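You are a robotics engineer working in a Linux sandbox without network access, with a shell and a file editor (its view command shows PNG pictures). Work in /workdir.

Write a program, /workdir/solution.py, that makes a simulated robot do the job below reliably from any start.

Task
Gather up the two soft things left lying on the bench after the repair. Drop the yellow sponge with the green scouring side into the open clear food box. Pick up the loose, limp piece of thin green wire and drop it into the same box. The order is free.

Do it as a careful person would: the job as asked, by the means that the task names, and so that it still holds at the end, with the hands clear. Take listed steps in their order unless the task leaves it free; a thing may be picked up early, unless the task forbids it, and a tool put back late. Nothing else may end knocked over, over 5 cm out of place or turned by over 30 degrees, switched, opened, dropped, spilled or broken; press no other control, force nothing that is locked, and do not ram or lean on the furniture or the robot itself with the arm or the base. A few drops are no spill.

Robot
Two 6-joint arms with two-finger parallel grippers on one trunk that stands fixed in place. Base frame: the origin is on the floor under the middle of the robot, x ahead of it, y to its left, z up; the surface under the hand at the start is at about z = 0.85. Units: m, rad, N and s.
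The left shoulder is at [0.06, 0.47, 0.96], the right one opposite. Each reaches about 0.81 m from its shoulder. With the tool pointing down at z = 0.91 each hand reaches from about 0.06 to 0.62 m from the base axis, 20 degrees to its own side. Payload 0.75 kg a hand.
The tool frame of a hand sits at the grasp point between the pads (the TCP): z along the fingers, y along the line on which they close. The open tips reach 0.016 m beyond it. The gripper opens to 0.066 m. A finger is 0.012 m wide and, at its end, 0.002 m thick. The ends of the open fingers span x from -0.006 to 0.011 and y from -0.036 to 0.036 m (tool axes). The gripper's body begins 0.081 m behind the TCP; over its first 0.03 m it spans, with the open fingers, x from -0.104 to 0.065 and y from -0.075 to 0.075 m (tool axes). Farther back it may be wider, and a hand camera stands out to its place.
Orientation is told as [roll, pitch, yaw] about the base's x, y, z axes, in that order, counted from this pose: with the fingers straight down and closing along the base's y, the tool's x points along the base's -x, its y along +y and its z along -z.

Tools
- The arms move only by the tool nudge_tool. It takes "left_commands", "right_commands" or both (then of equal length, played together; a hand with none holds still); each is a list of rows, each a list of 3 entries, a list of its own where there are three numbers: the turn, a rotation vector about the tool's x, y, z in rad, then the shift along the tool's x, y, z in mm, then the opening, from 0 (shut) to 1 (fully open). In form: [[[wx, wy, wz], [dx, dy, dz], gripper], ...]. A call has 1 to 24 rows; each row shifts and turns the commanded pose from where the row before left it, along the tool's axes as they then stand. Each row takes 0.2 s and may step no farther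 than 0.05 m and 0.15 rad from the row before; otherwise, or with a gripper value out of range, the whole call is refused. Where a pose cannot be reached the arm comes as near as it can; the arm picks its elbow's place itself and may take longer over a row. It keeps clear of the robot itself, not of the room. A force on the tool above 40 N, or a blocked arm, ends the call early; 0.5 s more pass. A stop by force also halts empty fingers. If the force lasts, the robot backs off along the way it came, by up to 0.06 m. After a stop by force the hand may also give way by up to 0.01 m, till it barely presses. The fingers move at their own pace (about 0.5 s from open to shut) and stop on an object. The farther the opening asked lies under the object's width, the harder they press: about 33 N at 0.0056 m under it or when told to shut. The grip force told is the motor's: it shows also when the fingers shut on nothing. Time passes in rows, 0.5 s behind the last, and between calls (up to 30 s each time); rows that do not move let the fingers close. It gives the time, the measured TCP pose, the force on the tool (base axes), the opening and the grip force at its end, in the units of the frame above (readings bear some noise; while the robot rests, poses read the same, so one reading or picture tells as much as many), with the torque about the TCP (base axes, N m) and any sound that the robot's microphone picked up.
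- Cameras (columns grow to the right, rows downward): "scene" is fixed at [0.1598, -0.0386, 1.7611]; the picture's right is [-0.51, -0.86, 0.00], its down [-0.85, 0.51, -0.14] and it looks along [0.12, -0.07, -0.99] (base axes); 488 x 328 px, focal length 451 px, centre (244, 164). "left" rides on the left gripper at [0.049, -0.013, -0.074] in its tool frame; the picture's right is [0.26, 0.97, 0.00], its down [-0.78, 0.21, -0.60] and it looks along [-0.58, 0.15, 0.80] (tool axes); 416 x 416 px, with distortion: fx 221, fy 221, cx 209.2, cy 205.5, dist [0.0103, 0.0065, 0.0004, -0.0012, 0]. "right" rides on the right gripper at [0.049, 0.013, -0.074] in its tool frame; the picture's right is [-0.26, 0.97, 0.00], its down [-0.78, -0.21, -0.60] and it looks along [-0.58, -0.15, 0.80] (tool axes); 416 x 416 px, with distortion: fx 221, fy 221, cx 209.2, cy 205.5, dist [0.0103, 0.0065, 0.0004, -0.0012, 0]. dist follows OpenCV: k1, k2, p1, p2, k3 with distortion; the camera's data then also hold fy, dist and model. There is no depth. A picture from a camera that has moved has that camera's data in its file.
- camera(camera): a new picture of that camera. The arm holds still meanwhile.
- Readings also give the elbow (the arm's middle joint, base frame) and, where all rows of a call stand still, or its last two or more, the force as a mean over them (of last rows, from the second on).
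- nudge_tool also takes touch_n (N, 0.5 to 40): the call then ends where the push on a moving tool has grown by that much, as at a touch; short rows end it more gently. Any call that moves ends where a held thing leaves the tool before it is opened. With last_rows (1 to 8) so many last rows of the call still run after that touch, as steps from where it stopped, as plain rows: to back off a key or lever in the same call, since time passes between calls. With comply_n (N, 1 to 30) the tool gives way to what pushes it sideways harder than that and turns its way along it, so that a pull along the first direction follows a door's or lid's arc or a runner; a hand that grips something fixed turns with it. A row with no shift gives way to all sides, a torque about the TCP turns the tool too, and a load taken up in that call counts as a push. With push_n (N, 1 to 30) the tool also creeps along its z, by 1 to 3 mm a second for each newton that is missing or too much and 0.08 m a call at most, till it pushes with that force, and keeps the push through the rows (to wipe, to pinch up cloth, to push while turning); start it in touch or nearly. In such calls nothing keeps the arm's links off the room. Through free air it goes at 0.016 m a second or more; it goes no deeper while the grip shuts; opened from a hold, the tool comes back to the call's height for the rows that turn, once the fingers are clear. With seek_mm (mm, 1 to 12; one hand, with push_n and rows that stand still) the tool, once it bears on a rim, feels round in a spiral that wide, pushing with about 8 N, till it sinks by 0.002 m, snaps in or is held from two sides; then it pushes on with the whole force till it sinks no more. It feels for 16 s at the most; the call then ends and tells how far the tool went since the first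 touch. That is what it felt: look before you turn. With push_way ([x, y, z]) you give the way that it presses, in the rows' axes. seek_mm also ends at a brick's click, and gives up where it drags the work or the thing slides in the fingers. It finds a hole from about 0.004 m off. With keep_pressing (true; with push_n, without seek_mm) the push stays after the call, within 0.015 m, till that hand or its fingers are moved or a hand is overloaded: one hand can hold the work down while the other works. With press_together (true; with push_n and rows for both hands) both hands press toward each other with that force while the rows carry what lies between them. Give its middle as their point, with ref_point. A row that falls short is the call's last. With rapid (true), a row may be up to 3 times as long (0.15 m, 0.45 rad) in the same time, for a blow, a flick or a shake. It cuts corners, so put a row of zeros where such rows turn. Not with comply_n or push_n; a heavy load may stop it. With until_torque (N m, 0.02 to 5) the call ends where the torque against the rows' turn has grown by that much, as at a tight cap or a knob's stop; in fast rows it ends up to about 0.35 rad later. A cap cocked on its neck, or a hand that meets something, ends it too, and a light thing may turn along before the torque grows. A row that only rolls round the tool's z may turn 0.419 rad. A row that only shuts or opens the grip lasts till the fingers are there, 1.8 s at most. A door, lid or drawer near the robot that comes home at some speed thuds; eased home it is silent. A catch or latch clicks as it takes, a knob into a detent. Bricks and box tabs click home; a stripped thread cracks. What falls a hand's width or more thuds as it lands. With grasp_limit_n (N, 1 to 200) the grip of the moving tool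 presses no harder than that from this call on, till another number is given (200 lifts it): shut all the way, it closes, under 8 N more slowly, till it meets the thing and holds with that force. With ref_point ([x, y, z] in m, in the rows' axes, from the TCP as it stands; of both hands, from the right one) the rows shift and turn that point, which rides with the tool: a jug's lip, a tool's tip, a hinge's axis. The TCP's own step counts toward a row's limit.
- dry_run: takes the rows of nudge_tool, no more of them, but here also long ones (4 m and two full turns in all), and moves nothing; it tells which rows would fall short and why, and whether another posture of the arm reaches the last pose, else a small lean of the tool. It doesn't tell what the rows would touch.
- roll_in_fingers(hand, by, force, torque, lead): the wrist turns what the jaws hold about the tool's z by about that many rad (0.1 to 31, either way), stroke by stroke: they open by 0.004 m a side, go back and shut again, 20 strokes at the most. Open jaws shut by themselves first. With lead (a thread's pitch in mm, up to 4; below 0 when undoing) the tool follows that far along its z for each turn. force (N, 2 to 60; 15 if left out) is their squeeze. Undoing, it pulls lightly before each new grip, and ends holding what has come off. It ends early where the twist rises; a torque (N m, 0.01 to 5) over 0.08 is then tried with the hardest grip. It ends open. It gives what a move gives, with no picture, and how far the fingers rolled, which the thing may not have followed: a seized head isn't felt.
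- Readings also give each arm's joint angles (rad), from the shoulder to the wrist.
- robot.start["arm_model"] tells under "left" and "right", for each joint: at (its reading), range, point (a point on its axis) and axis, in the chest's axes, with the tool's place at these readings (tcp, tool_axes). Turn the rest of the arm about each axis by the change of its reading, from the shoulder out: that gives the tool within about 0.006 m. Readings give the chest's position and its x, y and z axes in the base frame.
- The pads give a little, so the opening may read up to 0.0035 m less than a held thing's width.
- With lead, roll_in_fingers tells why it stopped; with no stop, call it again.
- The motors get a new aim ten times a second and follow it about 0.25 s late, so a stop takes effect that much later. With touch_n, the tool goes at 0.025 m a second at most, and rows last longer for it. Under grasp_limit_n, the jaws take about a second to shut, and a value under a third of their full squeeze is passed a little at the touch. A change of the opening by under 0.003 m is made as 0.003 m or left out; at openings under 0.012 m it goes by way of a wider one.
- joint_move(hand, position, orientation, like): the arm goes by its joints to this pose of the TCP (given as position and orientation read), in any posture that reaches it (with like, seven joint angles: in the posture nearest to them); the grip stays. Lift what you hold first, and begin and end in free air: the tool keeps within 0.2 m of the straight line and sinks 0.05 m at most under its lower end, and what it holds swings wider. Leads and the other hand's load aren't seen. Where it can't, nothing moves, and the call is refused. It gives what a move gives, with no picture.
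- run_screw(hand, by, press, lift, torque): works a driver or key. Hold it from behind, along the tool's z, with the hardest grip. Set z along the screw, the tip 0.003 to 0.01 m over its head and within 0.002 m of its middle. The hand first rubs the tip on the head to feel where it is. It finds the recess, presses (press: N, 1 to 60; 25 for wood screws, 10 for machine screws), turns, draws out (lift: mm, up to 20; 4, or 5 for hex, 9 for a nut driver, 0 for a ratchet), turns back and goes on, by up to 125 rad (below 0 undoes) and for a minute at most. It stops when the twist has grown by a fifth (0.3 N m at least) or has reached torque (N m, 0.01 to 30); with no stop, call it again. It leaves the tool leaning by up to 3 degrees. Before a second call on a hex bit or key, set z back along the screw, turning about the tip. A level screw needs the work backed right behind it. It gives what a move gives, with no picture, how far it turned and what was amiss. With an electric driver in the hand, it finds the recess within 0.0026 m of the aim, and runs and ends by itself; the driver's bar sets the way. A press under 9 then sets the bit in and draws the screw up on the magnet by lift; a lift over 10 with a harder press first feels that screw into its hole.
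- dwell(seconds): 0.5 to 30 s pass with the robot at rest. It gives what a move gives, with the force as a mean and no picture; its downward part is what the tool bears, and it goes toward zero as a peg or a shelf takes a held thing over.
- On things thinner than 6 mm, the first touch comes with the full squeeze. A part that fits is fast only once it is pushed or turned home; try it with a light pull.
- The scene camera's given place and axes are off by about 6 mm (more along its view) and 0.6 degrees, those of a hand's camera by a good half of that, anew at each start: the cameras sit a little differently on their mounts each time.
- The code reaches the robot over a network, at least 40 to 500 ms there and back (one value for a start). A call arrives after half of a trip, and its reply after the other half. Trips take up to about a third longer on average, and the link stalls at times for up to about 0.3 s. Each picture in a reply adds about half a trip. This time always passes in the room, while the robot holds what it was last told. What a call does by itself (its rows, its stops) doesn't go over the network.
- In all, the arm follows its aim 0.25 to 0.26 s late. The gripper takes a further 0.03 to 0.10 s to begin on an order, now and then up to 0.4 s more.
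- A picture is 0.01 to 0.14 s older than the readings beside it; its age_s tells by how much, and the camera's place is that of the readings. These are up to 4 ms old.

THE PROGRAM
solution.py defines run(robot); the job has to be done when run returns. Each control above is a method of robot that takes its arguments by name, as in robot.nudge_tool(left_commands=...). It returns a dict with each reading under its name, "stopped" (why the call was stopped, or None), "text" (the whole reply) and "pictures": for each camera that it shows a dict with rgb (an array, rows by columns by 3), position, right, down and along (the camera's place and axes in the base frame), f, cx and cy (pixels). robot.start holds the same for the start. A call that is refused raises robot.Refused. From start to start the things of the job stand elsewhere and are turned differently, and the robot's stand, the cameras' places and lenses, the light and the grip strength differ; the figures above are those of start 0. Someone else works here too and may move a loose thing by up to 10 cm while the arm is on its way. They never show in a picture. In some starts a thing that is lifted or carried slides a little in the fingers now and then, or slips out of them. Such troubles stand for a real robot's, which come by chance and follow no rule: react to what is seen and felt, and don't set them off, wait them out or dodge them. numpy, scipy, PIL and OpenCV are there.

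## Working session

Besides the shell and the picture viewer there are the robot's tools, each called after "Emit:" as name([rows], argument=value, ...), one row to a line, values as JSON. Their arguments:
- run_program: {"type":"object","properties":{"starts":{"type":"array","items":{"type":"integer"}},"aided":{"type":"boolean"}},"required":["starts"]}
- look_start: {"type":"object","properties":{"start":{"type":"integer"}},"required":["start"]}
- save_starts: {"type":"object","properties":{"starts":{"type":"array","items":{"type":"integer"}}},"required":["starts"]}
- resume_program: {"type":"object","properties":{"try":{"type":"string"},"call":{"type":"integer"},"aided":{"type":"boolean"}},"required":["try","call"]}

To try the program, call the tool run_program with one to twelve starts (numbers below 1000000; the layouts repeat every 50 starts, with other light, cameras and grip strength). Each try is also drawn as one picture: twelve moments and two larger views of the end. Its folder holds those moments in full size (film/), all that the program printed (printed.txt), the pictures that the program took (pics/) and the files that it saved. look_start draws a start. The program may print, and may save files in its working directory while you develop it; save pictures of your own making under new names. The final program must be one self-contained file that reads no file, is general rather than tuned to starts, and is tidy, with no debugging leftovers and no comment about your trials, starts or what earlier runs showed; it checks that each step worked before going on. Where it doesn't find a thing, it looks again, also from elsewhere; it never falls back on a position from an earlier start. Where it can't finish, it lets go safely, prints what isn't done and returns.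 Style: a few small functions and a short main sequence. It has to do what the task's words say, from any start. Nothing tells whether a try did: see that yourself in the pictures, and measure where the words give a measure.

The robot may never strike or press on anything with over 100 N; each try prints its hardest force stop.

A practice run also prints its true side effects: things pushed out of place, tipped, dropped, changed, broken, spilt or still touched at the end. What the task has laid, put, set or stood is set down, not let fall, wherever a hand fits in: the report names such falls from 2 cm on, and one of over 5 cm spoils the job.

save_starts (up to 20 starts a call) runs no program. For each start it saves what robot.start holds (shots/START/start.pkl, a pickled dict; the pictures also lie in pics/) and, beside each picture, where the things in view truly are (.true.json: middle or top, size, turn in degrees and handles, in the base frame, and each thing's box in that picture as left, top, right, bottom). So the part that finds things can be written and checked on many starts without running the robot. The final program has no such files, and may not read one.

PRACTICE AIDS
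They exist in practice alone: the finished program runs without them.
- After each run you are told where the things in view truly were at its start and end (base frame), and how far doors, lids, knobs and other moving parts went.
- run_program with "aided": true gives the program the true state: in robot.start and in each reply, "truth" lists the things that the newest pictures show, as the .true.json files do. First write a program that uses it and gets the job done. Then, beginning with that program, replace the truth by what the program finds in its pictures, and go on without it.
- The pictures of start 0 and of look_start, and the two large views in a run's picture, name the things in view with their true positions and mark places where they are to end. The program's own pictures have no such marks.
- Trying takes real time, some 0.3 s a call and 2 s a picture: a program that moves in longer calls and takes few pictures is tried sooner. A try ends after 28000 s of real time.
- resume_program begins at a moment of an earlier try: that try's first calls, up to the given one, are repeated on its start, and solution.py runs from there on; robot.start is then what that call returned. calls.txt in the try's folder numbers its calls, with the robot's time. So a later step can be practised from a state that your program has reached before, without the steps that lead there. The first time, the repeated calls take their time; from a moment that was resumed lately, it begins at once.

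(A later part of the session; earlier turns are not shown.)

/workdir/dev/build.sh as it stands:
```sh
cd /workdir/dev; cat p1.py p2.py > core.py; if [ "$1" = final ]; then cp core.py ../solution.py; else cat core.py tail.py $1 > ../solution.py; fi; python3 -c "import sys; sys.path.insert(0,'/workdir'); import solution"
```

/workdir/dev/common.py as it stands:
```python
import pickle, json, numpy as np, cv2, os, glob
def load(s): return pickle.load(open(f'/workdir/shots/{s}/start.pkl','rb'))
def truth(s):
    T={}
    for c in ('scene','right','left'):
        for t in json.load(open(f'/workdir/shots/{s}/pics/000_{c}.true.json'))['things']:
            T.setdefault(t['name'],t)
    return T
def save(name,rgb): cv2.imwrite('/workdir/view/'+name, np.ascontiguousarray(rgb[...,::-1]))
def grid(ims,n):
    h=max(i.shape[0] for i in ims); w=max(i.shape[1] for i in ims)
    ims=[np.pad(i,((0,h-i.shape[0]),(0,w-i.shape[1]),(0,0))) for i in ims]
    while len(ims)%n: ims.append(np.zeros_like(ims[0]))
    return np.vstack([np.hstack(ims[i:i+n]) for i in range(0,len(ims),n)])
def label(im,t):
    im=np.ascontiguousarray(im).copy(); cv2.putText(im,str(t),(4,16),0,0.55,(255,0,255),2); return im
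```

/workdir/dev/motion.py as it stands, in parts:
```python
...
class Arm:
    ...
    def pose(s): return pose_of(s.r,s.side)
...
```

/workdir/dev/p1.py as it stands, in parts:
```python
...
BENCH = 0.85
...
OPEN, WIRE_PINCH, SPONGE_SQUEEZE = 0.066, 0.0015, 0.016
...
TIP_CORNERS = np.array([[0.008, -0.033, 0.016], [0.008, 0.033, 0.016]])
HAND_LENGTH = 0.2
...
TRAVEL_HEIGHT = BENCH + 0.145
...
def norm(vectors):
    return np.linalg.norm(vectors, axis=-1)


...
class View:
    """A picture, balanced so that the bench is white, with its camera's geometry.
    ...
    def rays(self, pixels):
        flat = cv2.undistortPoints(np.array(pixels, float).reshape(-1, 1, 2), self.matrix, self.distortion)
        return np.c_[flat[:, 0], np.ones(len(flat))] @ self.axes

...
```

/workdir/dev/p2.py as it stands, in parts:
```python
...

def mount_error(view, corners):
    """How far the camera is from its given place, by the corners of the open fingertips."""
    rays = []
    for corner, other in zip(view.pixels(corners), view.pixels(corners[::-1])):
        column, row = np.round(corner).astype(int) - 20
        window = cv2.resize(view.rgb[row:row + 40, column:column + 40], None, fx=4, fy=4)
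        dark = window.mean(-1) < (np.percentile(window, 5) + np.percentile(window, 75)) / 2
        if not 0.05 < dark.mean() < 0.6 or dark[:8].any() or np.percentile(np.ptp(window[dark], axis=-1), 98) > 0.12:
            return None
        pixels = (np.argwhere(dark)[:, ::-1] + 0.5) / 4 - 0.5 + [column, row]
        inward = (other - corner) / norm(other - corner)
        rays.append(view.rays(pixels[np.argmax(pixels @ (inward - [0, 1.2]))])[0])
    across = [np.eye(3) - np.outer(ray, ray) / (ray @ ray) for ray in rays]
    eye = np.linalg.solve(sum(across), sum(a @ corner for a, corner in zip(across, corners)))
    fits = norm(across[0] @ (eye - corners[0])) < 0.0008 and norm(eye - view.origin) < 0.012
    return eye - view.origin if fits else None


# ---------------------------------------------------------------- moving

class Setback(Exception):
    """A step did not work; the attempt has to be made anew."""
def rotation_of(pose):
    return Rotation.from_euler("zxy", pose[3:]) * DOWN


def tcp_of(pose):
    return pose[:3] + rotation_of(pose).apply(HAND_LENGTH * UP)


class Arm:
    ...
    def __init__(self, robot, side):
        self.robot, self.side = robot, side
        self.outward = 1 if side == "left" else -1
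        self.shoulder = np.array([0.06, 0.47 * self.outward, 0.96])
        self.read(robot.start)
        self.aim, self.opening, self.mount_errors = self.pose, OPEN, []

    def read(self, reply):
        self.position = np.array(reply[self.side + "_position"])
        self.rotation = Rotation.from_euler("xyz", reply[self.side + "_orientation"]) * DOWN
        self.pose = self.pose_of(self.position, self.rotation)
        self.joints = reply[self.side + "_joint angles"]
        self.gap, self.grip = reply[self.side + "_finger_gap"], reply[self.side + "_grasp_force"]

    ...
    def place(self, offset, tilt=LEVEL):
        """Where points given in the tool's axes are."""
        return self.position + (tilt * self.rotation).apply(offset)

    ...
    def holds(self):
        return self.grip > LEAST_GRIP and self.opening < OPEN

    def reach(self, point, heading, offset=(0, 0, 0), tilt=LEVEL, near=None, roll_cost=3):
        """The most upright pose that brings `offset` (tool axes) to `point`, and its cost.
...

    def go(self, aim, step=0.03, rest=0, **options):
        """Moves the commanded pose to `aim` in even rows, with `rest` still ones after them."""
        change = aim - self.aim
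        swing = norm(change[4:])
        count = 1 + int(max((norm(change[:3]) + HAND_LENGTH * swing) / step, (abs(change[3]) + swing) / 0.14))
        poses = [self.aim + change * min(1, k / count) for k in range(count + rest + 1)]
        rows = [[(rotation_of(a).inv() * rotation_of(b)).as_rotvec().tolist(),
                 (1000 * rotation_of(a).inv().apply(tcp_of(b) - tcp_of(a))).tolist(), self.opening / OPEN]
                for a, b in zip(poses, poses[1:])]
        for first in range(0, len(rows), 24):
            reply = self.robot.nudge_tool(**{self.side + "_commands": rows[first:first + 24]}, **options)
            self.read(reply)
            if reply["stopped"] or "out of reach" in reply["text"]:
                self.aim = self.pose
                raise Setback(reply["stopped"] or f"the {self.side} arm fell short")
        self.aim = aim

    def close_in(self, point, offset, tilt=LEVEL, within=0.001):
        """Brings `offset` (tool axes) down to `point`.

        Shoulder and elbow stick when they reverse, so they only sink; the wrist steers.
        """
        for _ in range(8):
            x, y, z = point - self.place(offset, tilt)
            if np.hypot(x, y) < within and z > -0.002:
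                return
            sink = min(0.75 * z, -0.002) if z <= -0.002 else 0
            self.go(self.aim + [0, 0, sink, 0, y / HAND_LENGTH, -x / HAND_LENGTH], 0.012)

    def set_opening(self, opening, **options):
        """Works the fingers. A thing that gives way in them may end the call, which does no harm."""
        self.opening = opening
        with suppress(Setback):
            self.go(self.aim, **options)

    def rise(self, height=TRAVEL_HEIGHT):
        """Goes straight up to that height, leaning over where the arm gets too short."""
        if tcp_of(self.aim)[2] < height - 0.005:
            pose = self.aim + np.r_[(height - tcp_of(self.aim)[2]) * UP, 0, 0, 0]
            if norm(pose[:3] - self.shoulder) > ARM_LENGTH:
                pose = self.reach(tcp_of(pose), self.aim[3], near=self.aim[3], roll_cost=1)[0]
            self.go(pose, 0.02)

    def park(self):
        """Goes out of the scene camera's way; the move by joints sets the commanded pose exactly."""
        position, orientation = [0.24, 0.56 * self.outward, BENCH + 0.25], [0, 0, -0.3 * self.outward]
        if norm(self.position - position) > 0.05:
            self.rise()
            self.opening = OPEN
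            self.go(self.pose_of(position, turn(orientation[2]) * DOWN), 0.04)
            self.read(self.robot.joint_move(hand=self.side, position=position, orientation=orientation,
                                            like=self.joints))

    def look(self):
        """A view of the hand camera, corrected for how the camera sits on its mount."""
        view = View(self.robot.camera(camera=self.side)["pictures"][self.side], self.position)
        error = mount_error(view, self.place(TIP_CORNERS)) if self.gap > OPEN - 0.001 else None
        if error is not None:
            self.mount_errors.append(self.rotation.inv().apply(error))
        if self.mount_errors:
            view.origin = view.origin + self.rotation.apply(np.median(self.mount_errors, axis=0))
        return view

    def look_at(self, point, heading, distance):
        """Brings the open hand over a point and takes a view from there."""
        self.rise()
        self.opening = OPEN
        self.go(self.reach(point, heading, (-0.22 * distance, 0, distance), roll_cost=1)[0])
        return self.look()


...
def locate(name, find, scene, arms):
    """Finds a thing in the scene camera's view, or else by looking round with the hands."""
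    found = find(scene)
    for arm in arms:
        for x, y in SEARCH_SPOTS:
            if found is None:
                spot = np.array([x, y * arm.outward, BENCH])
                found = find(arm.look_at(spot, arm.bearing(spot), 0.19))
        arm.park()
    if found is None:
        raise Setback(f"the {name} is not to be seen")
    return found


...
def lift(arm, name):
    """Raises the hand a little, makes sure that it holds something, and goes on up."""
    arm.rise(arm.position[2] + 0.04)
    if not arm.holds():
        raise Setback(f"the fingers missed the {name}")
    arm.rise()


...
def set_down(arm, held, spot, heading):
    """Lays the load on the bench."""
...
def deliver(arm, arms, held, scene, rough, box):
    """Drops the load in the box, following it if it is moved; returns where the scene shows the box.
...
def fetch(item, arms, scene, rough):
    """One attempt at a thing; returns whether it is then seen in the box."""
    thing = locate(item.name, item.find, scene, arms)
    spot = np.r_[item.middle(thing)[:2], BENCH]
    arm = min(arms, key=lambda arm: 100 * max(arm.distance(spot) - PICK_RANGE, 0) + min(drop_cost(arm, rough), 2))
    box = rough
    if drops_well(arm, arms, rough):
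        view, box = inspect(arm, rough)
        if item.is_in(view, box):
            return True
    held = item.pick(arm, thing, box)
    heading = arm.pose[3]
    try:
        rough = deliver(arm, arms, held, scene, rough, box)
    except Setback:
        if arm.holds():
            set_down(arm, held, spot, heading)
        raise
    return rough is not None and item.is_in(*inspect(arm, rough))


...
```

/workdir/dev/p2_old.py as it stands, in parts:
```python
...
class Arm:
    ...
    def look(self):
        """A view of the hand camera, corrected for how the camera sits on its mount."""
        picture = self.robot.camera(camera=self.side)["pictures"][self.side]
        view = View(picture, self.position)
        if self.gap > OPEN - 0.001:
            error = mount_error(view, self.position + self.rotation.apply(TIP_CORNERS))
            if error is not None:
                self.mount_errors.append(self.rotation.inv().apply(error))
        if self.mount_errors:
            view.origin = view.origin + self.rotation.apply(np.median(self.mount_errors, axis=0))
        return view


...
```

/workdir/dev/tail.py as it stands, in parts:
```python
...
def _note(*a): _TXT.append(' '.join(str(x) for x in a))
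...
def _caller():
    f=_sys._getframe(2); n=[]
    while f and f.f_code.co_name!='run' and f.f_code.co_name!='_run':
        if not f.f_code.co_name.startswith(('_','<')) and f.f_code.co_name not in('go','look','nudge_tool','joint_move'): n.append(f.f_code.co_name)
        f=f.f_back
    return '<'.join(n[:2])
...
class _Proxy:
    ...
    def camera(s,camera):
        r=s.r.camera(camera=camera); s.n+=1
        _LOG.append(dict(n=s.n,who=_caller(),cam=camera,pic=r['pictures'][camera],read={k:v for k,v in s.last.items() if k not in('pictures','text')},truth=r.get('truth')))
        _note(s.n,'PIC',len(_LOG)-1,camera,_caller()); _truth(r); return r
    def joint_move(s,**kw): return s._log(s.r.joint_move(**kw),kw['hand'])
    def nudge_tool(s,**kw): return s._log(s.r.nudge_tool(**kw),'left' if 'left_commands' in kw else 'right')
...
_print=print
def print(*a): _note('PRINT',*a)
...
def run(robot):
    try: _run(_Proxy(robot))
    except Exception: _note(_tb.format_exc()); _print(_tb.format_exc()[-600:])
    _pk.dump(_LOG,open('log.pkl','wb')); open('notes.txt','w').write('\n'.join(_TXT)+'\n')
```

```bash
cd /workdir/dev; cat > t4.py <<'EOF'
import sys; from common import *; import core as c
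from scipy.spatial.transform import Rotation as R
ims=[]
for d,i in (('014_start4',5),('014_start4',22),('014_start4',50),('014_start4',14),('014_start0',1),('014_start53',2)):
    e=pickle.load(open(f'/workdir/runs/{d}/log.pkl','rb'))[i]; side=e['cam']
    p=np.array(e['read'][side+'_position']); r=R.from_euler('xyz',e['read'][side+'_orientation'])*c.DOWN
    view=c.View(e['pic'],p); corners=p+r.apply(c.TIP_CORNERS); rays=[]; txt=[]
    for corner,other in zip(view.pixels(corners),view.pixels(corners[::-1])):
        column,row=np.round(corner).astype(int)-20
        window=cv2.resize(view.rgb[row:row+40,column:column+40],None,fx=4,fy=4)
        dark=window.mean(-1)<(np.percentile(window,5)+np.percentile(window,75))/2
        pixels=(np.argwhere(dark)[:,::-1]+0.5)/4-0.5+[column,row]; inward=(other-corner)/c.norm(other-corner)
        best=pixels[np.argmax(pixels@(inward-[0,1.2]))]; rays.append(view.rays(best)[0])
        txt.append(f"{dark.mean():.2f} {dark[:8].any()} {np.percentile(np.ptp(window[dark],axis=-1),98):.2f}")
        w=cv2.resize(e['pic']['rgb'][row-10:row+50,column-10:column+50],None,fx=4,fy=4,interpolation=cv2.INTER_CUBIC)
        w=(255*(w/255.)**0.6).astype(np.uint8)
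        cv2.circle(w,tuple(np.round((best-[column-10,row-10]+.5)*4).astype(int)),3,(255,0,0),1); cv2.circle(w,(122,122),2,(0,0,255),-1); ims.append(label(w,f'{side[0]}{i}'))
    across=[np.eye(3)-np.outer(ray,ray)/(ray@ray) for ray in rays]
    eye=np.linalg.solve(sum(across),sum(a@k for a,k in zip(across,corners)))
    print(d,side,i,txt,'skew',round(c.norm(across[0]@(eye-corners[0]))*1000,2),np.round(r.inv().apply(eye-view.origin)*1000,1))
save('a.png',grid(ims,6))
EOF
python3 t4.py
```

```text
014_start4 left 5 ['0.06 False 0.03', '0.31 False 0.02'] skew 1.53 [ 2.1  7.4 -2.1]
014_start4 left 22 ['0.09 False 0.07', '0.30 False 0.03'] skew 2.21 [  8.2  -6.4 -14.4]
014_start4 left 50 ['0.08 False 0.02', '0.30 False 0.03'] skew 0.05 [-3.5  4.4  6.1]
014_start4 right 14 ['0.39 False 0.02', '0.40 True 0.22'] skew 4.26 [ -1.    4.2 -14.4]
014_start0 right 1 ['0.24 False 0.03', '0.11 False 0.04'] skew 0.01 [-0.5 -2.9  4. ]
014_start53 right 2 ['0.38 False 0.02', '0.17 False 0.03'] skew 0.24 [-7.  -3.1  5.7]
```

View /workdir/view/a.png

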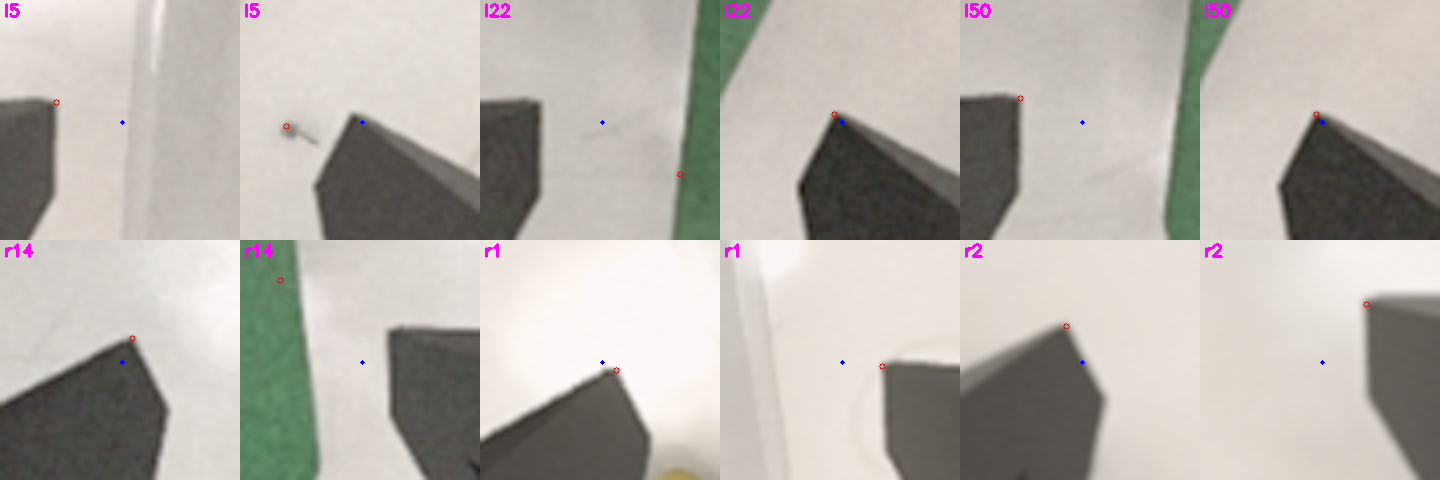

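```bash
cd /workdir/dev; python3 - <<'EOF'
s=open('p2.py').read()
a,b=s.index('def mount_error('),s.index('# ---------------------------------------------------------------- moving')
s=s[:a]+'''def finger_corner(view, corner, other):
    """The pixel of the open fingertip's corner that should be at `corner`, or None if it is unclear."""
    corner, other = view.pixels(np.array([corner, other]))
    column, row = np.round(corner).astype(int) - 34
    inward = (other - corner) / norm(other - corner)
    window = cv2.resize(view.rgb[row:row + 68, column:column + 68], None, fx=4, fy=4)
    dark = window.mean(-1) < (np.percentile(window, 3) + np.percentile(window, 80)) / 2
    labels = cv2.connectedComponents((dark & (window[..., 1] - window[..., 0] < 0.06)).astype(np.uint8))[1]
    outer = 0 if inward[0] > 0 else -1
    finger = labels == 1 + np.argmax(np.bincount(labels[:, outer], minlength=2)[1:])
    if finger.mean() < 0.03 or finger[0].any() or finger[:, -1 - outer].any():
        return None
    pixels = (np.argwhere(finger)[:, ::-1] + 0.5) / 4 - 0.5 + [column, row]
    return pixels[np.argmax(pixels @ (inward - [0, 1.2]))]


def true_eye(view, corners, pixels):
    """Where the camera has to be to show the two corners at these pixels."""
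    across = [np.eye(3) - np.outer(ray, ray) / (ray @ ray) for ray in view.rays(pixels)]
    eye = np.linalg.solve(sum(across), sum(a @ corner for a, corner in zip(across, corners)))
    fits = norm(across[0] @ (eye - corners[0])) < 0.001 and norm(eye - view.origin) < 0.018
    return eye if fits else view.origin


'''+s[b:]
a,b=s.index('    def look(self):'),s.index('    def look_at(')
s=s[:a]+'''    def look(self):
        """A view of the hand camera, corrected by the open fingertips for how it sits on its mount."""
        reply = self.robot.camera(camera=self.side)
        self.read(reply)
        view, corners = View(reply["pictures"][self.side], self.position), self.place(TIP_CORNERS)
        for seen, corner, other in zip(self.corner_pixels, corners, corners[::-1]):
            pixel = finger_corner(view, corner, other) if self.gap > OPEN - 0.001 else None
            if pixel is not None:
                seen.append(pixel)
        if all(self.corner_pixels):
            view.origin = true_eye(view, corners, [np.median(seen, axis=0) for seen in self.corner_pixels])
        return view

'''+s[b:]
s=s.replace("self.aim, self.opening, self.mount_errors = self.pose, OPEN, []","self.aim, self.opening, self.pick_pose = self.pose, OPEN, None\n        self.corner_pixels = [], []")
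a,b=s.index('    def go(self'),s.index('    def close_in(')
s=s[:a]+'''    def rows_to(self, aim, step, rest):
        """Even rows from the commanded pose to `aim`, with `rest` still ones after them."""
        change = aim - self.aim
        swing = norm(change[4:])
        count = 1 + int(max((norm(change[:3]) + HAND_LENGTH * swing) / step, (abs(change[3]) + swing) / 0.14))
        poses = [self.aim + change * min(1, k / count) for k in range(count + rest + 1)]
        return [[(rotation_of(a).inv() * rotation_of(b)).as_rotvec().tolist(),
                 (1000 * rotation_of(a).inv().apply(tcp_of(b) - tcp_of(a))).tolist(), self.opening / OPEN]
                for a, b in zip(poses, poses[1:])]

    def play(self, rows, **options):
        """Returns why the rows ended early, or None."""
        for first in range(0, len(rows), 24):
            reply = self.robot.nudge_tool(**{self.side + "_commands": rows[first:first + 24]}, **options)
            self.read(reply)
            if reply["stopped"] or "out of reach" in reply["text"]:
                self.aim = self.pose
                return reply["stopped"] or f"the {self.side} arm fell short"
        return None

    def go(self, aim, step=0.03, rest=0, **options):
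        """Moves the commanded pose to `aim`. A soft load may be reported lost while it is still held."""
        for _ in range(8):
            trouble = self.play(self.rows_to(aim, step, rest), **options)
            if trouble is None:
                self.aim = aim
                return
            if not ("left the tool" in trouble and self.holds()):
                break
        raise Setback(trouble)

'''+s[b:]
s=s.replace('''    def set_opening(self, opening, **options):
        """Works the fingers. A thing that gives way in them may end the call, which does no harm."""
        self.opening = opening
        with suppress(Setback):
            self.go(self.aim, **options)
''','''    def set_opening(self, opening, rest=0, **options):
        self.opening = opening
        self.play(self.rows_to(self.aim, 1, rest), **options)
''')
s=s.replace('''    def park(self):''','''    def put_back(self):
        """Lays the load down where it was picked up."""
        if norm((self.pose - self.pick_pose)[:2]) > 0.04:
            self.rise()
            self.go(self.reach(np.r_[tcp_of(self.pick_pose)[:2], TRAVEL_HEIGHT], self.pick_pose[3],
                               near=self.pick_pose[3])[0])
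        self.go(self.pick_pose, 0.015)
        self.set_opening(OPEN)

    def park(self):''')
s=s.replace('''    arm.rise(arm.position[2] + 0.04)
''','''    arm.pick_pose = arm.pose
    arm.rise(arm.position[2] + 0.04)
''')
s=s.replace('''    heading = arm.pose[3]
    try:
        rough = deliver(arm, arms, held, scene, rough, box)
    except Setback:
        if arm.holds():
            set_down(arm, held, spot, heading)
        raise
''','''    rough = deliver(arm, arms, held, scene, rough, box)
''')
s=s.replace('''    for arm in arms:
        for _ in range(3):
''','''    for arm in arms:
        if arm.holds():
            with suppress(Setback, arm.robot.Refused):
                arm.put_back()
        for _ in range(3):
''')
open('p2.py','w').write(s)
t=open('tail.py').read()
t=t.replace("r=s.r.camera(camera=camera); s.n+=1\n","r=s.r.camera(camera=camera); s.n+=1\n        if 'right_position' in r: s.last=r\n        else: _note('NOREAD',list(r))\n")
t=t.replace("not in('go','look',","not in('go','play','look',")
open('tail.py','w').write(t)
EOF
sh build.sh; cat > t3.py <<'EOF'
import sys; from common import *; import core as c
from scipy.spatial.transform import Rotation as R
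for d in sorted(glob.glob(f'/workdir/runs/{sys.argv[1]}*')):
    log=pickle.load(open(d+'/log.pkl','rb'))
    for side in ('right','left'):
        S=[[],[]]; n=0; first=None
        for i,e in enumerate(log):
            if e['cam']!=side or e['read'][side+'_finger_gap']<0.065: continue
            p=np.array(e['read'][side+'_position']); r=R.from_euler('xyz',e['read'][side+'_orientation'])*c.DOWN
            v=c.View(e['pic'],p); K=p+r.apply(c.TIP_CORNERS); n+=1
            for k in (0,1):
                x=c.finger_corner(v,K[k],K[1-k])
                if x is not None: S[k].append(x)
            if first is None and all(S): first=n
        if n and all(S):
            m=[np.median(x,0) for x in S]
            print(d[-10:],side,n,'first',first,[(len(x),np.round(np.percentile(c.norm(np.array(x)-mm),[50,100]),1).tolist()) for x,mm in zip(S,m)],np.round(r.inv().apply(c.true_eye(v,K,m)-v.origin)*1000,1))
        elif n: print(d[-10:],side,n,'NONE')
EOF
python3 t3.py 014; python3 t3.py 01[13]; grep -c . /workdir/runs/014_start0/notes.txt; sed -n 1,12p ../runs/014_start0/calls.txt | head -3
```

```text
014_start0 right 23 first 2 [(18, [0.0, 11.0]), (23, [0.4, 14.6])] [-0.8 -3.   4.2]
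014_start4 right 6 first 1 [(6, [0.2, 8.5]), (6, [0.1, 3.5])] [-3.1 -2.5  0.4]
014_start4 left 35 first 1 [(34, [0.4, 7.6]), (35, [0.2, 13.5])] [-3.6  4.4  7. ]
14_start53 right 11 first 1 [(11, [0.2, 12.3]), (11, [0.2, 4.6])] [-7.3 -3.5  5.7]
011_start1 right 4 first 1 [(4, [0.0, 0.0]), (4, [0.1, 0.2])] [ 2.6 -1.9 -3.6]
11_start12 right 6 first 1 [(5, [0.2, 0.8]), (6, [0.0, 0.4])] [3.9 1.3 0.3]
011_start2 right 5 first 1 [(2, [0.1, 0.1]), (5, [0.0, 0.2])] [-4.2  0.8  7.7]
011_start4 right 6 first 1 [(6, [0.2, 0.3]), (6, [0.0, 0.4])] [-3.5 -2.8  1.2]
011_start7 right 6 first 1 [(4, [0.1, 0.5]), (6, [0.1, 0.4])] [-1.3 -3.   4.9]
011_start9 right 2 first 1 [(2, [0.0, 0.0]), (2, [0.2, 0.2])] [-0.8  1.1 -0.8]
013_start1 right 12 first 1 [(12, [0.0, 0.2]), (12, [0.2, 0.6])] [ 3.  -1.  -4.2]
013_start4 right 12 first 1 [(12, [0.3, 0.6]), (12, [0.0, 0.7])] [-3.3 -2.6  1.3]
013_start9 right 2 first 1 [(2, [0.2, 0.2]), (2, [0.2, 0.2])] [-0.1  1.  -1.1]
203
1 2.2 s nudge_tool
2 3.2 s joint_move
3 6.6 s nudge_tool
```

Emit:
run_program(starts=[0], aided=true)

```text
start 0: the program ran to its end; ended at 13 s after 7 calls; force stops 0; side effects: none; picture: runs/015_start0/film.png
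truly, at the start (base frame, m): sponge middle [0.412, -0.216, 0.866]; food box middle [0.344, -0.074, 0.88], turned -15.0 degrees; green wire middle [0.513, -0.168, 0.851]
truly, at the end (base frame, m): sponge middle [0.412, -0.216, 0.866]; food box middle [0.344, -0.074, 0.88], turned -15.0 degrees; green wire middle [0.513, -0.168, 0.851]; front left wheel middle [0.687, -0.102, 0.88], turned to -0.0 degrees (shut 0.0, open 360.0); suspension arm middle [0.714, -0.078, 0.874], turned to -0.0 degrees (shut 0.0, open 7.0)
truly, parts that move: steering wheel turns from 0 (shut) to 90 (open) degrees: 45 at the start, 45 to 45 on the way, 45 at the end; front left wheel turns from 0 (shut) to 360 (open) degrees: -0 at the start, -0 to -0 on the way, -0 at the end; suspension arm turns from 0 (shut) to 7 (open) degrees: -0 at the start, -0 to -0 on the way, -0 at the end
~~~~~^^^^^^^^^^^^^^^^^^^^^^^^
  File "solution.py", line 750, in fetch
    view, box = inspect(arm, rough)
                ~~~~~~~^^^^^^^^^^^^
  File "solution.py", line 549, in inspect
    view = arm.look_at(rough.top, rough.yaw, distance)
  File "solution.py", line 523, in look_at
    return self.look()
           ~~~~~~~~~^^
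  File "solution.py", line 508, in look
    self.read(reply)
    ~~~~~~~~~^^^^^^^
  File "solution.py", line 392, in read
    self.position = np.array(reply[self.side + "_position"])
                             ~~~~~^^^^^^^^^^^^^^^^^^^^^^^^^
KeyError: 'right_position'
```

```bash
cd /workdir/dev; python3 summ.py 015; grep -m1 NOREAD ../runs/015_start0/notes.txt
```

```text
015_start0 t=12.6 g[188, -47, 1] s[102, -120, 16] | CRASH KeyError: 'right_position'
NOREAD ['stopped', 'text', 'taken', 'truth', 'pictures']
```

```bash
cd /workdir/dev; python3 - <<'EOF'
s=open('p2.py').read()
s=s.replace('''        reply = self.robot.camera(camera=self.side)
        self.read(reply)
        view, corners = View(reply["pictures"][self.side], self.position), self.place(TIP_CORNERS)
        for seen, corner, other in zip(self.corner_pixels, corners, corners[::-1]):
            pixel = finger_corner(view, corner, other) if self.gap > OPEN - 0.001 else None
            if pixel is not None:
                seen.append(pixel)
''','''        picture = self.robot.camera(camera=self.side)["pictures"][self.side]
        self.rotation = rotation_of_camera(picture) * self.camera_rotation.inv()
        self.position = picture["position"] - self.rotation.apply(self.camera_offset)
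        view, corners = View(picture, self.position), self.place(TIP_CORNERS)
        if self.gap > OPEN - 0.001 and self.position[2] > BENCH + 0.08:
            for seen, corner, other in zip(self.corner_pixels, corners, corners[::-1]):
                pixel = finger_corner(view, corner, other)
                seen += [] if pixel is None else [pixel]
''')
s=s.replace('''        self.corner_pixels = [], []
''','''        picture = robot.start["pictures"][side]
        self.camera_offset = self.rotation.inv().apply(picture["position"] - self.position)
        self.camera_rotation = self.rotation.inv() * rotation_of_camera(picture)
        self.corner_pixels = [], []
''')
s=s.replace('''def tcp_of(pose):''','''def rotation_of_camera(picture):
    return Rotation.from_matrix(np.transpose([picture["right"], picture["down"], picture["along"]]))


def tcp_of(pose):''')
open('p2.py','w').write(s)
t=open('tail.py').read()
t=t.replace("\n        if 'right_position' in r: s.last=r\n        else: _note('NOREAD',list(r))\n","\n")
t=t.replace("_print(_tb.format_exc()[-600:])","_print(_tb.format_exc()[-200:])")
open('tail.py','w').write(t)
EOF
sh build.sh; python3 -c "
from common import *
p=load(0)['pictures']['left']; print({k:v for k,v in p.items() if k!='rgb'})"
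```

```text
{'position': array([0.2357, 0.049 , 1.1703]), 'right': array([-0.255 ,  0.9669,  0.0106]), 'down': array([0.7792, 0.1989, 0.5944]), 'along': array([ 0.5726,  0.1598, -0.8041]), 'f': 221.0, 'cx': 209.2, 'cy': 205.5, 'fy': 221.0, 'dist': array([ 0.0103,  0.0065,  0.0004, -0.0012,  0.    ]), 'model': 'radial', 'age_s': 0.043}
```

Emit:
run_program(starts=[0,4,2,9,16,17,22,25], aided=true)

```text
start 0: the program ran to its end; ended at 512 s after 320 calls; force stops 0; side effects: green wire is still touched; picture: runs/016_start0/film.png
truly, at the start (base frame, m): sponge middle [0.412, -0.216, 0.866]; food box middle [0.344, -0.074, 0.88], turned -15.0 degrees; green wire middle [0.513, -0.168, 0.851]
truly, at the end (base frame, m): sponge middle [0.345, -0.076, 0.87]; food box middle [0.342, -0.077, 0.88], turned -16.0 degrees; green wire middle [0.241, -0.606, 1.096]; throttle slider middle [0.59, -0.548, 0.892], slid to 0.0 (shut 0.0, open 0.04); transmitter power switch middle [0.6, -0.594, 0.892], slid to 0.0 (shut 0.0, open 0.012); steering wheel middle [0.616, -0.655, 0.894], turned to 45.4 degrees (shut 0.0, open 90.0)
truly, parts that move: steering wheel turns from 0 (shut) to 90 (open) degrees: 45 at the start, 45 to 45.5 on the way, 45.4 at the end; front left wheel turns from 0 (shut) to 360 (open) degrees: -0 at the start, -0 to -0 on the way, -0 at the end; suspension arm turns from 0 (shut) to 7 (open) degrees: -0 at the start, -0 to -0 on the way, -0 at the end; servo lead turns from 0 (shut) to 50 (open) degrees: -0 at the start, -0 to -0 on the way, -0 at the end; servo lead turns from 0 (shut) to 50 (open) degrees: 0 at the start, 0 to 0 on the way, 0 at the end; suspension arm turns from 0 (shut) to 7 (open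) degrees: -0 at the start, -0 to -0 on the way, -0 at the end; servo lead turns from 0 (shut) to 50 (open) degrees: -0 at the start, -0 to -0 on the way, -0 at the end; steering knuckle turns from 0 (shut) to 16 (open) degrees: 0 at the start, 0 to 0 on the way, 0 at the end

start 4: the program ran to its end; ended at 153 s after 130 calls; force stops 0; side effects: none; picture: runs/016_start4/film.png
truly, at the start (base frame, m): sponge middle [0.326, -0.251, 0.866]; food box middle [0.46, 0.059, 0.88], turned 150.0 degrees; green wire middle [0.513, -0.068, 0.851]
truly, at the end (base frame, m): sponge middle [0.467, 0.057, 0.871]; food box middle [0.46, 0.059, 0.88], turned 150.0 degrees; green wire middle [0.456, 0.036, 0.855]; transmitter power switch middle [0.595, -0.488, 0.892], slid to 0.0 (shut 0.0, open 0.012); throttle slider middle [0.587, -0.442, 0.892], slid to -0.0 (shut 0.0, open 0.04); steering wheel middle [0.607, -0.55, 0.894], turned to 45.0 degrees (shut 0.0, open 90.0); marker cone middle [0.605, -0.655, 0.871], turned -90.0 degrees
truly, parts that move: steering wheel turns from 0 (shut) to 90 (open) degrees: 45 at the start, 45 to 45 on the way, 45 at the end; front left wheel turns from 0 (shut) to 360 (open) degrees: -0 at the start, -0 to -0 on the way, -0 at the end; servo lead turns from 0 (shut) to 50 (open) degrees: -0 at the start, -0 to -0 on the way, -0 at the end; servo lead turns from 0 (shut) to 50 (open) degrees: 0 at the start, 0 to 0 on the way, 0 at the end; suspension arm turns from 0 (shut) to 7 (open) degrees: -0 at the start, -0 to -0 on the way, -0 at the end; rear left wheel turns from 0 (shut) to 360 (open) degrees: -0 at the start, -0 to -0 on the way, -0 at the end; motor fan turns from 0 (shut) to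 360 (open) degrees: -0 at the start, -0 to -0 on the way, -0 at the end; steering knuckle turns from 0 (shut) to 16 (open) degrees: 0 at the start, 0 to 0 on the way, 0 at the end

start 2: the program ran to its end; ended at 395 s after 311 calls; force stops 0; side effects: sponge on the floor; sponge was dropped, not set down; picture: runs/016_start2/film.png
truly, at the start (base frame, m): sponge middle [0.357, -0.137, 0.866]; food box middle [0.471, 0.025, 0.88], turned 51.0 degrees; green wire middle [0.563, -0.118, 0.851]
truly, at the end (base frame, m): sponge middle [0.249, -0.158, 0.016]; food box middle [0.471, 0.025, 0.88], turned 51.0 degrees; green wire middle [0.471, 0.032, 0.855]
truly, parts that move: front left wheel turns from 0 (shut) to 360 (open) degrees: -0 at the start, -0 to -0 on the way, -0 at the end; suspension arm turns from 0 (shut) to 7 (open) degrees: -0 at the start, -0 to -0 on the way, -0 at the end; servo lead turns from 0 (shut) to 50 (open) degrees: -0 at the start, -0 to -0 on the way, -0 at the end; servo lead turns from 0 (shut) to 50 (open) degrees: -0 at the start, -0 to -0 on the way, -0 at the end; steering knuckle turns from 0 (shut) to 16 (open) degrees: 0 at the start, 0 to 0 on the way, 0 at the end; front right wheel turns from 0 (shut) to 360 (open) degrees: 0 at the start, 0 to 0 on the way, 0 at the end; pickup wheel turns from 0 (shut) to 360 (open) degrees: -0 at the start, -0 to -0 on the way, -0 at the end; servo lead turns from 0 (shut) to 50 (open) degrees: 0 at the start, 0 to 0 on the way, 0 at the end

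start 9: the program ran to its end; ended at 424 s after 306 calls; force stops 1, the hardest at 40 N; side effects: food box was pushed out of place; food box is still touched; picture: runs/016_start9/film.png
truly, at the start (base frame, m): sponge middle [0.421, -0.337, 0.866]; food box middle [0.381, 0.115, 0.88], turned -81.0 degrees; green wire middle [0.563, -0.118, 0.851]; throttle slider middle [0.637, -0.492, 0.892], slid to -0.0 (shut 0.0, open 0.04); transmitter power switch middle [0.645, -0.538, 0.892], slid to 0.0 (shut 0.0, open 0.012)
truly, at the end (base frame, m): sponge middle [0.233, 0.559, 1.052]; food box middle [0.235, 0.56, 1.061], turned -19.0 degrees; green wire middle [0.217, 0.543, 1.035]
truly, parts that move: throttle slider slides from 0 (shut) to 40 (open) mm: -0 at the start, -0 to -0 on the way, -0 at the end; transmitter power switch slides from 0 (shut) to 12 (open) mm: 0 at the start, 0 to 0 on the way, 0 at the end; front left wheel turns from 0 (shut) to 360 (open) degrees: -0 at the start, -0 to -0 on the way, -0 at the end; front right wheel turns from 0 (shut) to 360 (open) degrees: 0 at the start, 0 to 0 on the way, 0 at the end; pickup wheel turns from 0 (shut) to 360 (open) degrees: -0 at the start, -0 to -0 on the way, -0 at the end; servo lead turns from 0 (shut) to 50 (open) degrees: -0 at the start, -0 to -0 on the way, -0 at the end; servo lead turns from 0 (shut) to 50 (open) degrees: 0 at the start, 0 to 0 on the way, 0 at the end; suspension arm turns from 0 (shut) to 7 (open) degrees: -0 at the start, -0 to -0 on the way, -0 at the end

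start 16: the program ran to its end; ended at 497 s after 359 calls; force stops 0; side effects: none; picture: runs/016_start16/film.png
truly, at the start (base frame, m): sponge middle [0.562, -0.335, 0.866]; food box middle [0.518, 0.024, 0.88], turned -172.0 degrees; green wire middle [0.563, -0.218, 0.851]
truly, at the end (base frame, m): sponge middle [0.39, -0.056, 0.883]; food box middle [0.527, 0.027, 0.88], turned -172.0 degrees; green wire middle [0.522, 0.05, 0.855]
truly, parts that move: front left wheel turns from 0 (shut) to 360 (open) degrees: -0 at the start, -0 to -0 on the way, -0 at the end; servo lead turns from 0 (shut) to 50 (open) degrees: -0 at the start, -0 to -0 on the way, -0 at the end; suspension arm turns from 0 (shut) to 7 (open) degrees: -0 at the start, -0 to -0 on the way, -0 at the end; suspension arm turns from 0 (shut) to 7 (open) degrees: -0 at the start, -0 to -0 on the way, -0 at the end; steering knuckle turns from 0 (shut) to 16 (open) degrees: 0 at the start, 0 to 0 on the way, 0 at the end; motor fan turns from 0 (shut) to 360 (open) degrees: -0 at the start, -0 to -0 on the way, -0 at the end; front right wheel turns from 0 (shut) to 360 (open) degrees: 0 at the start, 0 to 0 on the way, 0 at the end; rear left wheel turns from 0 (shut) to 360 (open) degrees: -0 at the start, -0 to -0 on the way, -0 at the end

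start 17: the program ran to its end; ended at 203 s after 164 calls; force stops 0; side effects: none; picture: runs/016_start17/film.png
truly, at the start (base frame, m): sponge middle [0.332, -0.184, 0.866]; food box middle [0.391, 0.098, 0.88], turned -14.0 degrees; green wire middle [0.513, -0.118, 0.851]
truly, at the end (base frame, m): sponge middle [0.388, 0.098, 0.872]; food box middle [0.391, 0.098, 0.88], turned -14.0 degrees; throttle slider middle [0.587, -0.492, 0.892], slid to -0.0 (shut 0.0, open 0.04); transmitter power switch middle [0.595, -0.538, 0.892], slid to 0.0 (shut 0.0, open 0.012); steering wheel middle [0.607, -0.6, 0.894], turned to 45.0 degrees (shut 0.0, open 90.0)
truly, parts that move: throttle slider slides from 0 (shut) to 40 (open) mm: -0 at the start, -0 to -0 on the way, -0 at the end; transmitter power switch slides from 0 (shut) to 12 (open) mm: 0 at the start, 0 to 0 on the way, 0 at the end; steering wheel turns from 0 (shut) to 90 (open) degrees: 45 at the start, 45 to 45 on the way, 45 at the end; front left wheel turns from 0 (shut) to 360 (open) degrees: -0 at the start, -0 to -0 on the way, -0 at the end; servo lead turns from 0 (shut) to 50 (open) degrees: -0 at the start, -0 to -0 on the way, -0 at the end; servo lead turns from 0 (shut) to 50 (open) degrees: 0 at the start, 0 to 0 on the way, 0 at the end; suspension arm turns from 0 (shut) to 7 (open) degrees: -0 at the start, -0 to -0 on the way, -0 at the end; motor fan turns from 0 (shut) to 360 (open) degrees: -0 at the start, -0 to -0 on the way, -0 at the end

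start 22: the program ran to its end; ended at 86 s after 70 calls; force stops 0; side effects: none; picture: runs/016_start22/film.png
truly, at the start (base frame, m): sponge middle [0.378, -0.212, 0.866]; food box middle [0.51, -0.019, 0.88], turned -116.0 degrees; green wire middle [0.563, -0.168, 0.851]
truly, at the end (base frame, m): sponge middle [0.513, -0.011, 0.872]; food box middle [0.509, -0.019, 0.88], turned -116.0 degrees; throttle slider middle [0.637, -0.542, 0.892], slid to -0.0 (shut 0.0, open 0.04)
truly, parts that move: front left wheel turns from 0 (shut) to 360 (open) degrees: -0 at the start, -0 to -0 on the way, -0 at the end; suspension arm turns from 0 (shut) to 7 (open) degrees: -0 at the start, -0 to -0 on the way, -0 at the end; servo lead turns from 0 (shut) to 50 (open) degrees: -0 at the start, -0 to -0 on the way, -0 at the end; servo lead turns from 0 (shut) to 50 (open) degrees: 0 at the start, 0 to 0 on the way, 0 at the end; steering knuckle turns from 0 (shut) to 16 (open) degrees: 0 at the start, 0 to 0 on the way, 0 at the end; front right wheel turns from 0 (shut) to 360 (open) degrees: 0 at the start, 0 to 0 on the way, 0 at the end; pickup wheel turns from 0 (shut) to 360 (open) degrees: -0 at the start, -0 to -0 on the way, -0 at the end; motor fan turns from 0 (shut) to 360 (open) degrees: -0 at the start, -0 to -0 on the way, -0 at the end

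start 25: the program ran to its end; ended at 248 s after 171 calls; force stops 0; side effects: none; picture: runs/016_start25/film.png
truly, at the start (base frame, m): sponge middle [0.392, -0.321, 0.866]; food box middle [0.514, 0.012, 0.88], turned -179.0 degrees; green wire middle [0.563, -0.168, 0.851]
truly, at the end (base frame, m): sponge middle [0.525, 0.028, 0.883]; food box middle [0.513, 0.027, 0.88], turned 179.0 degrees; green wire middle [0.517, 0.017, 0.855]
truly, parts that move: front left wheel turns from 0 (shut) to 360 (open) degrees: -0 at the start, -0 to -0 on the way, -0 at the end; servo lead turns from 0 (shut) to 50 (open) degrees: -0 at the start, -0 to -0 on the way, -0 at the end; suspension arm turns from 0 (shut) to 7 (open) degrees: -0 at the start, -0 to -0 on the way, -0 at the end; steering knuckle turns from 0 (shut) to 16 (open) degrees: 0 at the start, 0 to 0 on the way, 0 at the end; motor fan turns from 0 (shut) to 360 (open) degrees: -0 at the start, -0 to -0 on the way, -0 at the end; rear left wheel turns from 0 (shut) to 360 (open) degrees: -0 at the start, -0 to -0 on the way, -0 at the end; front right wheel turns from 0 (shut) to 360 (open) degrees: 0 at the start, 0 to 0 on the way, 0 at the end; suspension arm turns from 0 (shut) to 7 (open) degrees: -0 at the start, -0 to -0 on the way, -0 at the end
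```

```bash
cd /workdir/dev; python3 summ.py 016
```

```text
016_start0 t=512.2 g[49, -536, 246] s[3, 2, 20] | [30.6] the fingers missed the wire [64.0] the wire is not to be seen [90.5] the wire is not to be seen [117.2] the wire is not to be seen [143.7] the wire is not to be seen [168.9] stopped in row 1 (right hand): the held thing left the tool; the comma Sin [239.9] the wire is not where it was [263.2] the wire is not where it was [283.1] the wire is not where it was [303.0] the wire is not where it was [326.5] the wire is not where it was [422.8] the wire is not to be seen [449.8] the wire is not to be seen [512.2] Not done: the wire was not seen in the box.
016_start2 t=394.5 g[5, 4, 5] s[-282, 57, -834] | Win [67.3] the fingers missed the sponge [94.0] stopped in row 3 (right hand): the held thing left the tool; the comma thud [118.6] stopped in row 4 (right hand): the held thing left the tool; the comma [146.0] the sponge is not to be seen [168.6] the sponge is not to be seen [191.0] the sponge is not to be seen [213.5] the sponge is not to be seen [236.2] the sponge is not to be seen [258.6] the sponge is not to be seen [281.1] the sponge is not to be seen [303.9] the sponge is not to be seen [326.4] the sponge is not to be seen [348.9] the sponge is not to be seen [371.7] the sponge is not to be seen [394.5] the sponge is not to be seen [394.5] Not done: the sponge was not seen in the box.
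016_start4 t=152.9 g[-8, 22, 5] s[-7, -2, 21] | [24.4] relay [360. -30. 850.] Win [98.7] relay [360. -30. 850.] Sin
016_start9 t=423.6 g[-11, -22, 185] s[-2, -2, 202] | [25.7] relay [390. -25. 850.] Win [108.5] relay [390. -25. 850.] [133.1] the box is not where it was [145.6] the box is not where it was [158.4] the box is not where it was [171.0] the box is not where it was Sin [241.8] stopped in row 1 (left hand): the force on the tool passed its limit a [273.2] the sponge is not to be seen [298.7] the sponge is not to be seen [323.5] the sponge is not to be seen [348.6] the sponge is not to be seen [373.6] the sponge is not to be seen [398.7] the sponge is not to be seen [423.6] the sponge is not to be seen [423.6] Not done: the sponge was not seen in the box.
016_start16 t=497.1 g[2, -23, 5] s[147, 63, 33] | [27.9] the fingers missed the wire [54.3] relay [405. -85. 850.] [91.3] relay [385. 0. 850.] Win [173.5] stopped in row 2 (right hand): the held thing left the tool; the comma [198.7] the fingers missed the sponge [224.4] stopped in row 1 (right hand): the held thing left the tool; the comma [249.5] the fingers missed the sponge [274.4] relay [405. -70. 850.] [313.2] the sponge is not where it was [342.1] the sponge is not where it was [374.0] the sponge is not where it was [406.9] the sponge is not where it was [436.9] the sponge is not where it was [470.9] the sponge is not to be seen [497.1] the sponge is not to be seen [497.1] Not done: the sponge was not seen in the box.
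016_start17 t=203.1 g[9, -12, 5] s[-3, -1, 22] | [24.9] relay [345. -35. 850.] [61.3] the fingers missed the wire Win [125.1] stopped in row 3 (right hand): the held thing left the tool; the comma [150.7] relay [345. -35. 850.] Sin
016_start22 t=85.7 g[13, -18, 6] s[-9, 0, 22] | Win Sin
016_start25 t=247.2 g[-4, 10, 5] s[-12, -1, 33] | [28.2] relay [395. -95. 850.] [62.8] relay [395. 125. 850.] Win [143.5] relay [395. -95. 850.] [183.0] relay [395. 125. 850.] Sin
```

```bash
cd /workdir/runs; f() { grep -v PIC $1/notes.txt | grep -B$3 -A$4 -F "$2" | sed 's/<pick_sponge//;s/<fetch//;s/stopped in row/STOP/;s/(right hand): the held.*/held/' | cut -c1-112; echo ---; }; f 016_start2 'missed the sponge' 9 0; f 016_start2 'Starting over: stopped in row 3' 9 3; f 016_start2 'Starting over: stopped in row 4' 8 2; f 016_start17 'Starting over: stopped in row 3' 7 2
```

```text
54 t64.4 r close_in [ 358.8 -138.3  887.4] [ 2  1 91] Fz 7.2 gap 0.0655 0.6  
      TRUE sponge (0.355, -0.137, 0.868) 0.887
55 t65.2 r close_in [ 359.8 -137.4  884.9] [ 2  1 91] Fz 8.5 gap 0.0655 0.5  
      TRUE sponge (0.356, -0.137, 0.868) 0.887
     find_sponge top[ 356 -140  887] yaw90.4 tilt[2.6 5.7] h32 s0.87
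57 t66.4 r set_opening [ 360.7 -138.3  884.5] [ 2  1 91] Fz 5.7 gap 0.0454 3.9  
      TRUE sponge (0.356, -0.137, 0.867) 0.885
58 t67.3 r rise<lift [ 357.8 -142.9  900.1] [ 4  3 91] Fz -8.8 gap 0.0436 0.0  
      TRUE sponge (0.347, -0.141, 0.873) 0.898
PRINT Starting over: the fingers missed the sponge
---
78 t90.1 r close_in [ 353.5 -143.   893.1] [ 3  1 88] Fz 7.0 gap 0.0659 0.1  
      TRUE sponge (0.349, -0.141, 0.866) 0.883
79 t90.8 r close_in [ 353.1 -142.5  885.8] [ 3  1 88] Fz 8.3 gap 0.0659 1.1  
      TRUE sponge (0.348, -0.141, 0.867) 0.886
     find_sponge top[ 348 -145  887] yaw88.0 tilt[2.4 5.5] h32 s0.87
81 t92.0 r set_opening [ 352.8 -142.5  885.3] [ 3  1 88] Fz 5.9 gap 0.0457 4.0  
      TRUE sponge (0.349, -0.141, 0.866) 0.884
82 t94.0 r rise<lift [ 349.4 -146.4  904. ] [ 5  3 88] Fz 3.3 gap 0.0439 0.0 STOP 3 held
      TRUE sponge (0.34, -0.144, 0.868) 0.889
PRINT Starting over: STOP 3 held
83 t95.6 r rise<park [ 347.7 -148.4  980.7] [ 6  4 88] Fz -9.2 gap 0.0439 0.1  
      TRUE sponge (0.342, -0.144, 0.866) 0.882
84 t98.6 r park<clear_away [ 237.5 -559.  1095. ] [ 1  0 17] Fz -9.6 gap 0.0659 0.0  
---
      TRUE sponge (0.341, -0.145, 0.869) 0.892
     find_sponge top[ 340 -148  889] yaw84.3 tilt[ 1.5 13.4] h32 s0.71
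102 t115.7 r set_opening [ 344.2 -146.2  883.5] [ 3  1 85] Fz 2.9 gap 0.0454 5.1  
      TRUE sponge (0.34, -0.145, 0.87) 0.895
103 t116.7 r rise<lift [ 341.3 -149.8  902. ] [ 5  4 85] Fz -9.0 gap 0.0443 2.5  
      TRUE sponge (0.334, -0.148, 0.881) 0.909
104 t118.6 r rise<lift [ 343.9 -147.2  965. ] [ 4  3 85] Fz 3.5 gap 0.0432 0.1 STOP 4 held
      TRUE sponge (0.249, -0.158, 0.016) 0.032
PRINT Starting over: STOP 4 held
105 t119.5 r rise<park [ 342.1 -149.4  982.4] [ 6  5 85] Fz -9.7 gap 0.0432 0.0  
106 t122.5 r park<clear_away [ 237.4 -559.9 1094.2] [ 1  0 18] Fz -10.4 gap 0.0659 0.1  
---
89 t121.7 r close_in [ 330.7 -179.4  885.9] [1 0 7] Fz 9.5 gap 0.0661 0.0  
      TRUE sponge (0.332, -0.185, 0.867) 0.886
     find_sponge top[ 328 -183  886] yaw7.3 tilt[-6.9 -0.7] h32 s0.77
91 t123.1 r set_opening [ 330.5 -179.4  885.4] [1 0 7] Fz 7.6 gap 0.0456 4.5  
      TRUE sponge (0.332, -0.185, 0.867) 0.885
92 t125.1 r rise<lift [ 326.3 -183.7  907.3] [0 2 7] Fz 0.5 gap 0.0441 0.1 STOP 3 held
      TRUE sponge (0.328, -0.194, 0.873) 0.896
PRINT Starting over: STOP 3 held
93 t126.7 r rise<park [ 325.1 -185.1  981.9] [-1  3  7] Fz -9.1 gap 0.0441 0.2  
      TRUE sponge (0.327, -0.19, 0.866) 0.882
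---
```

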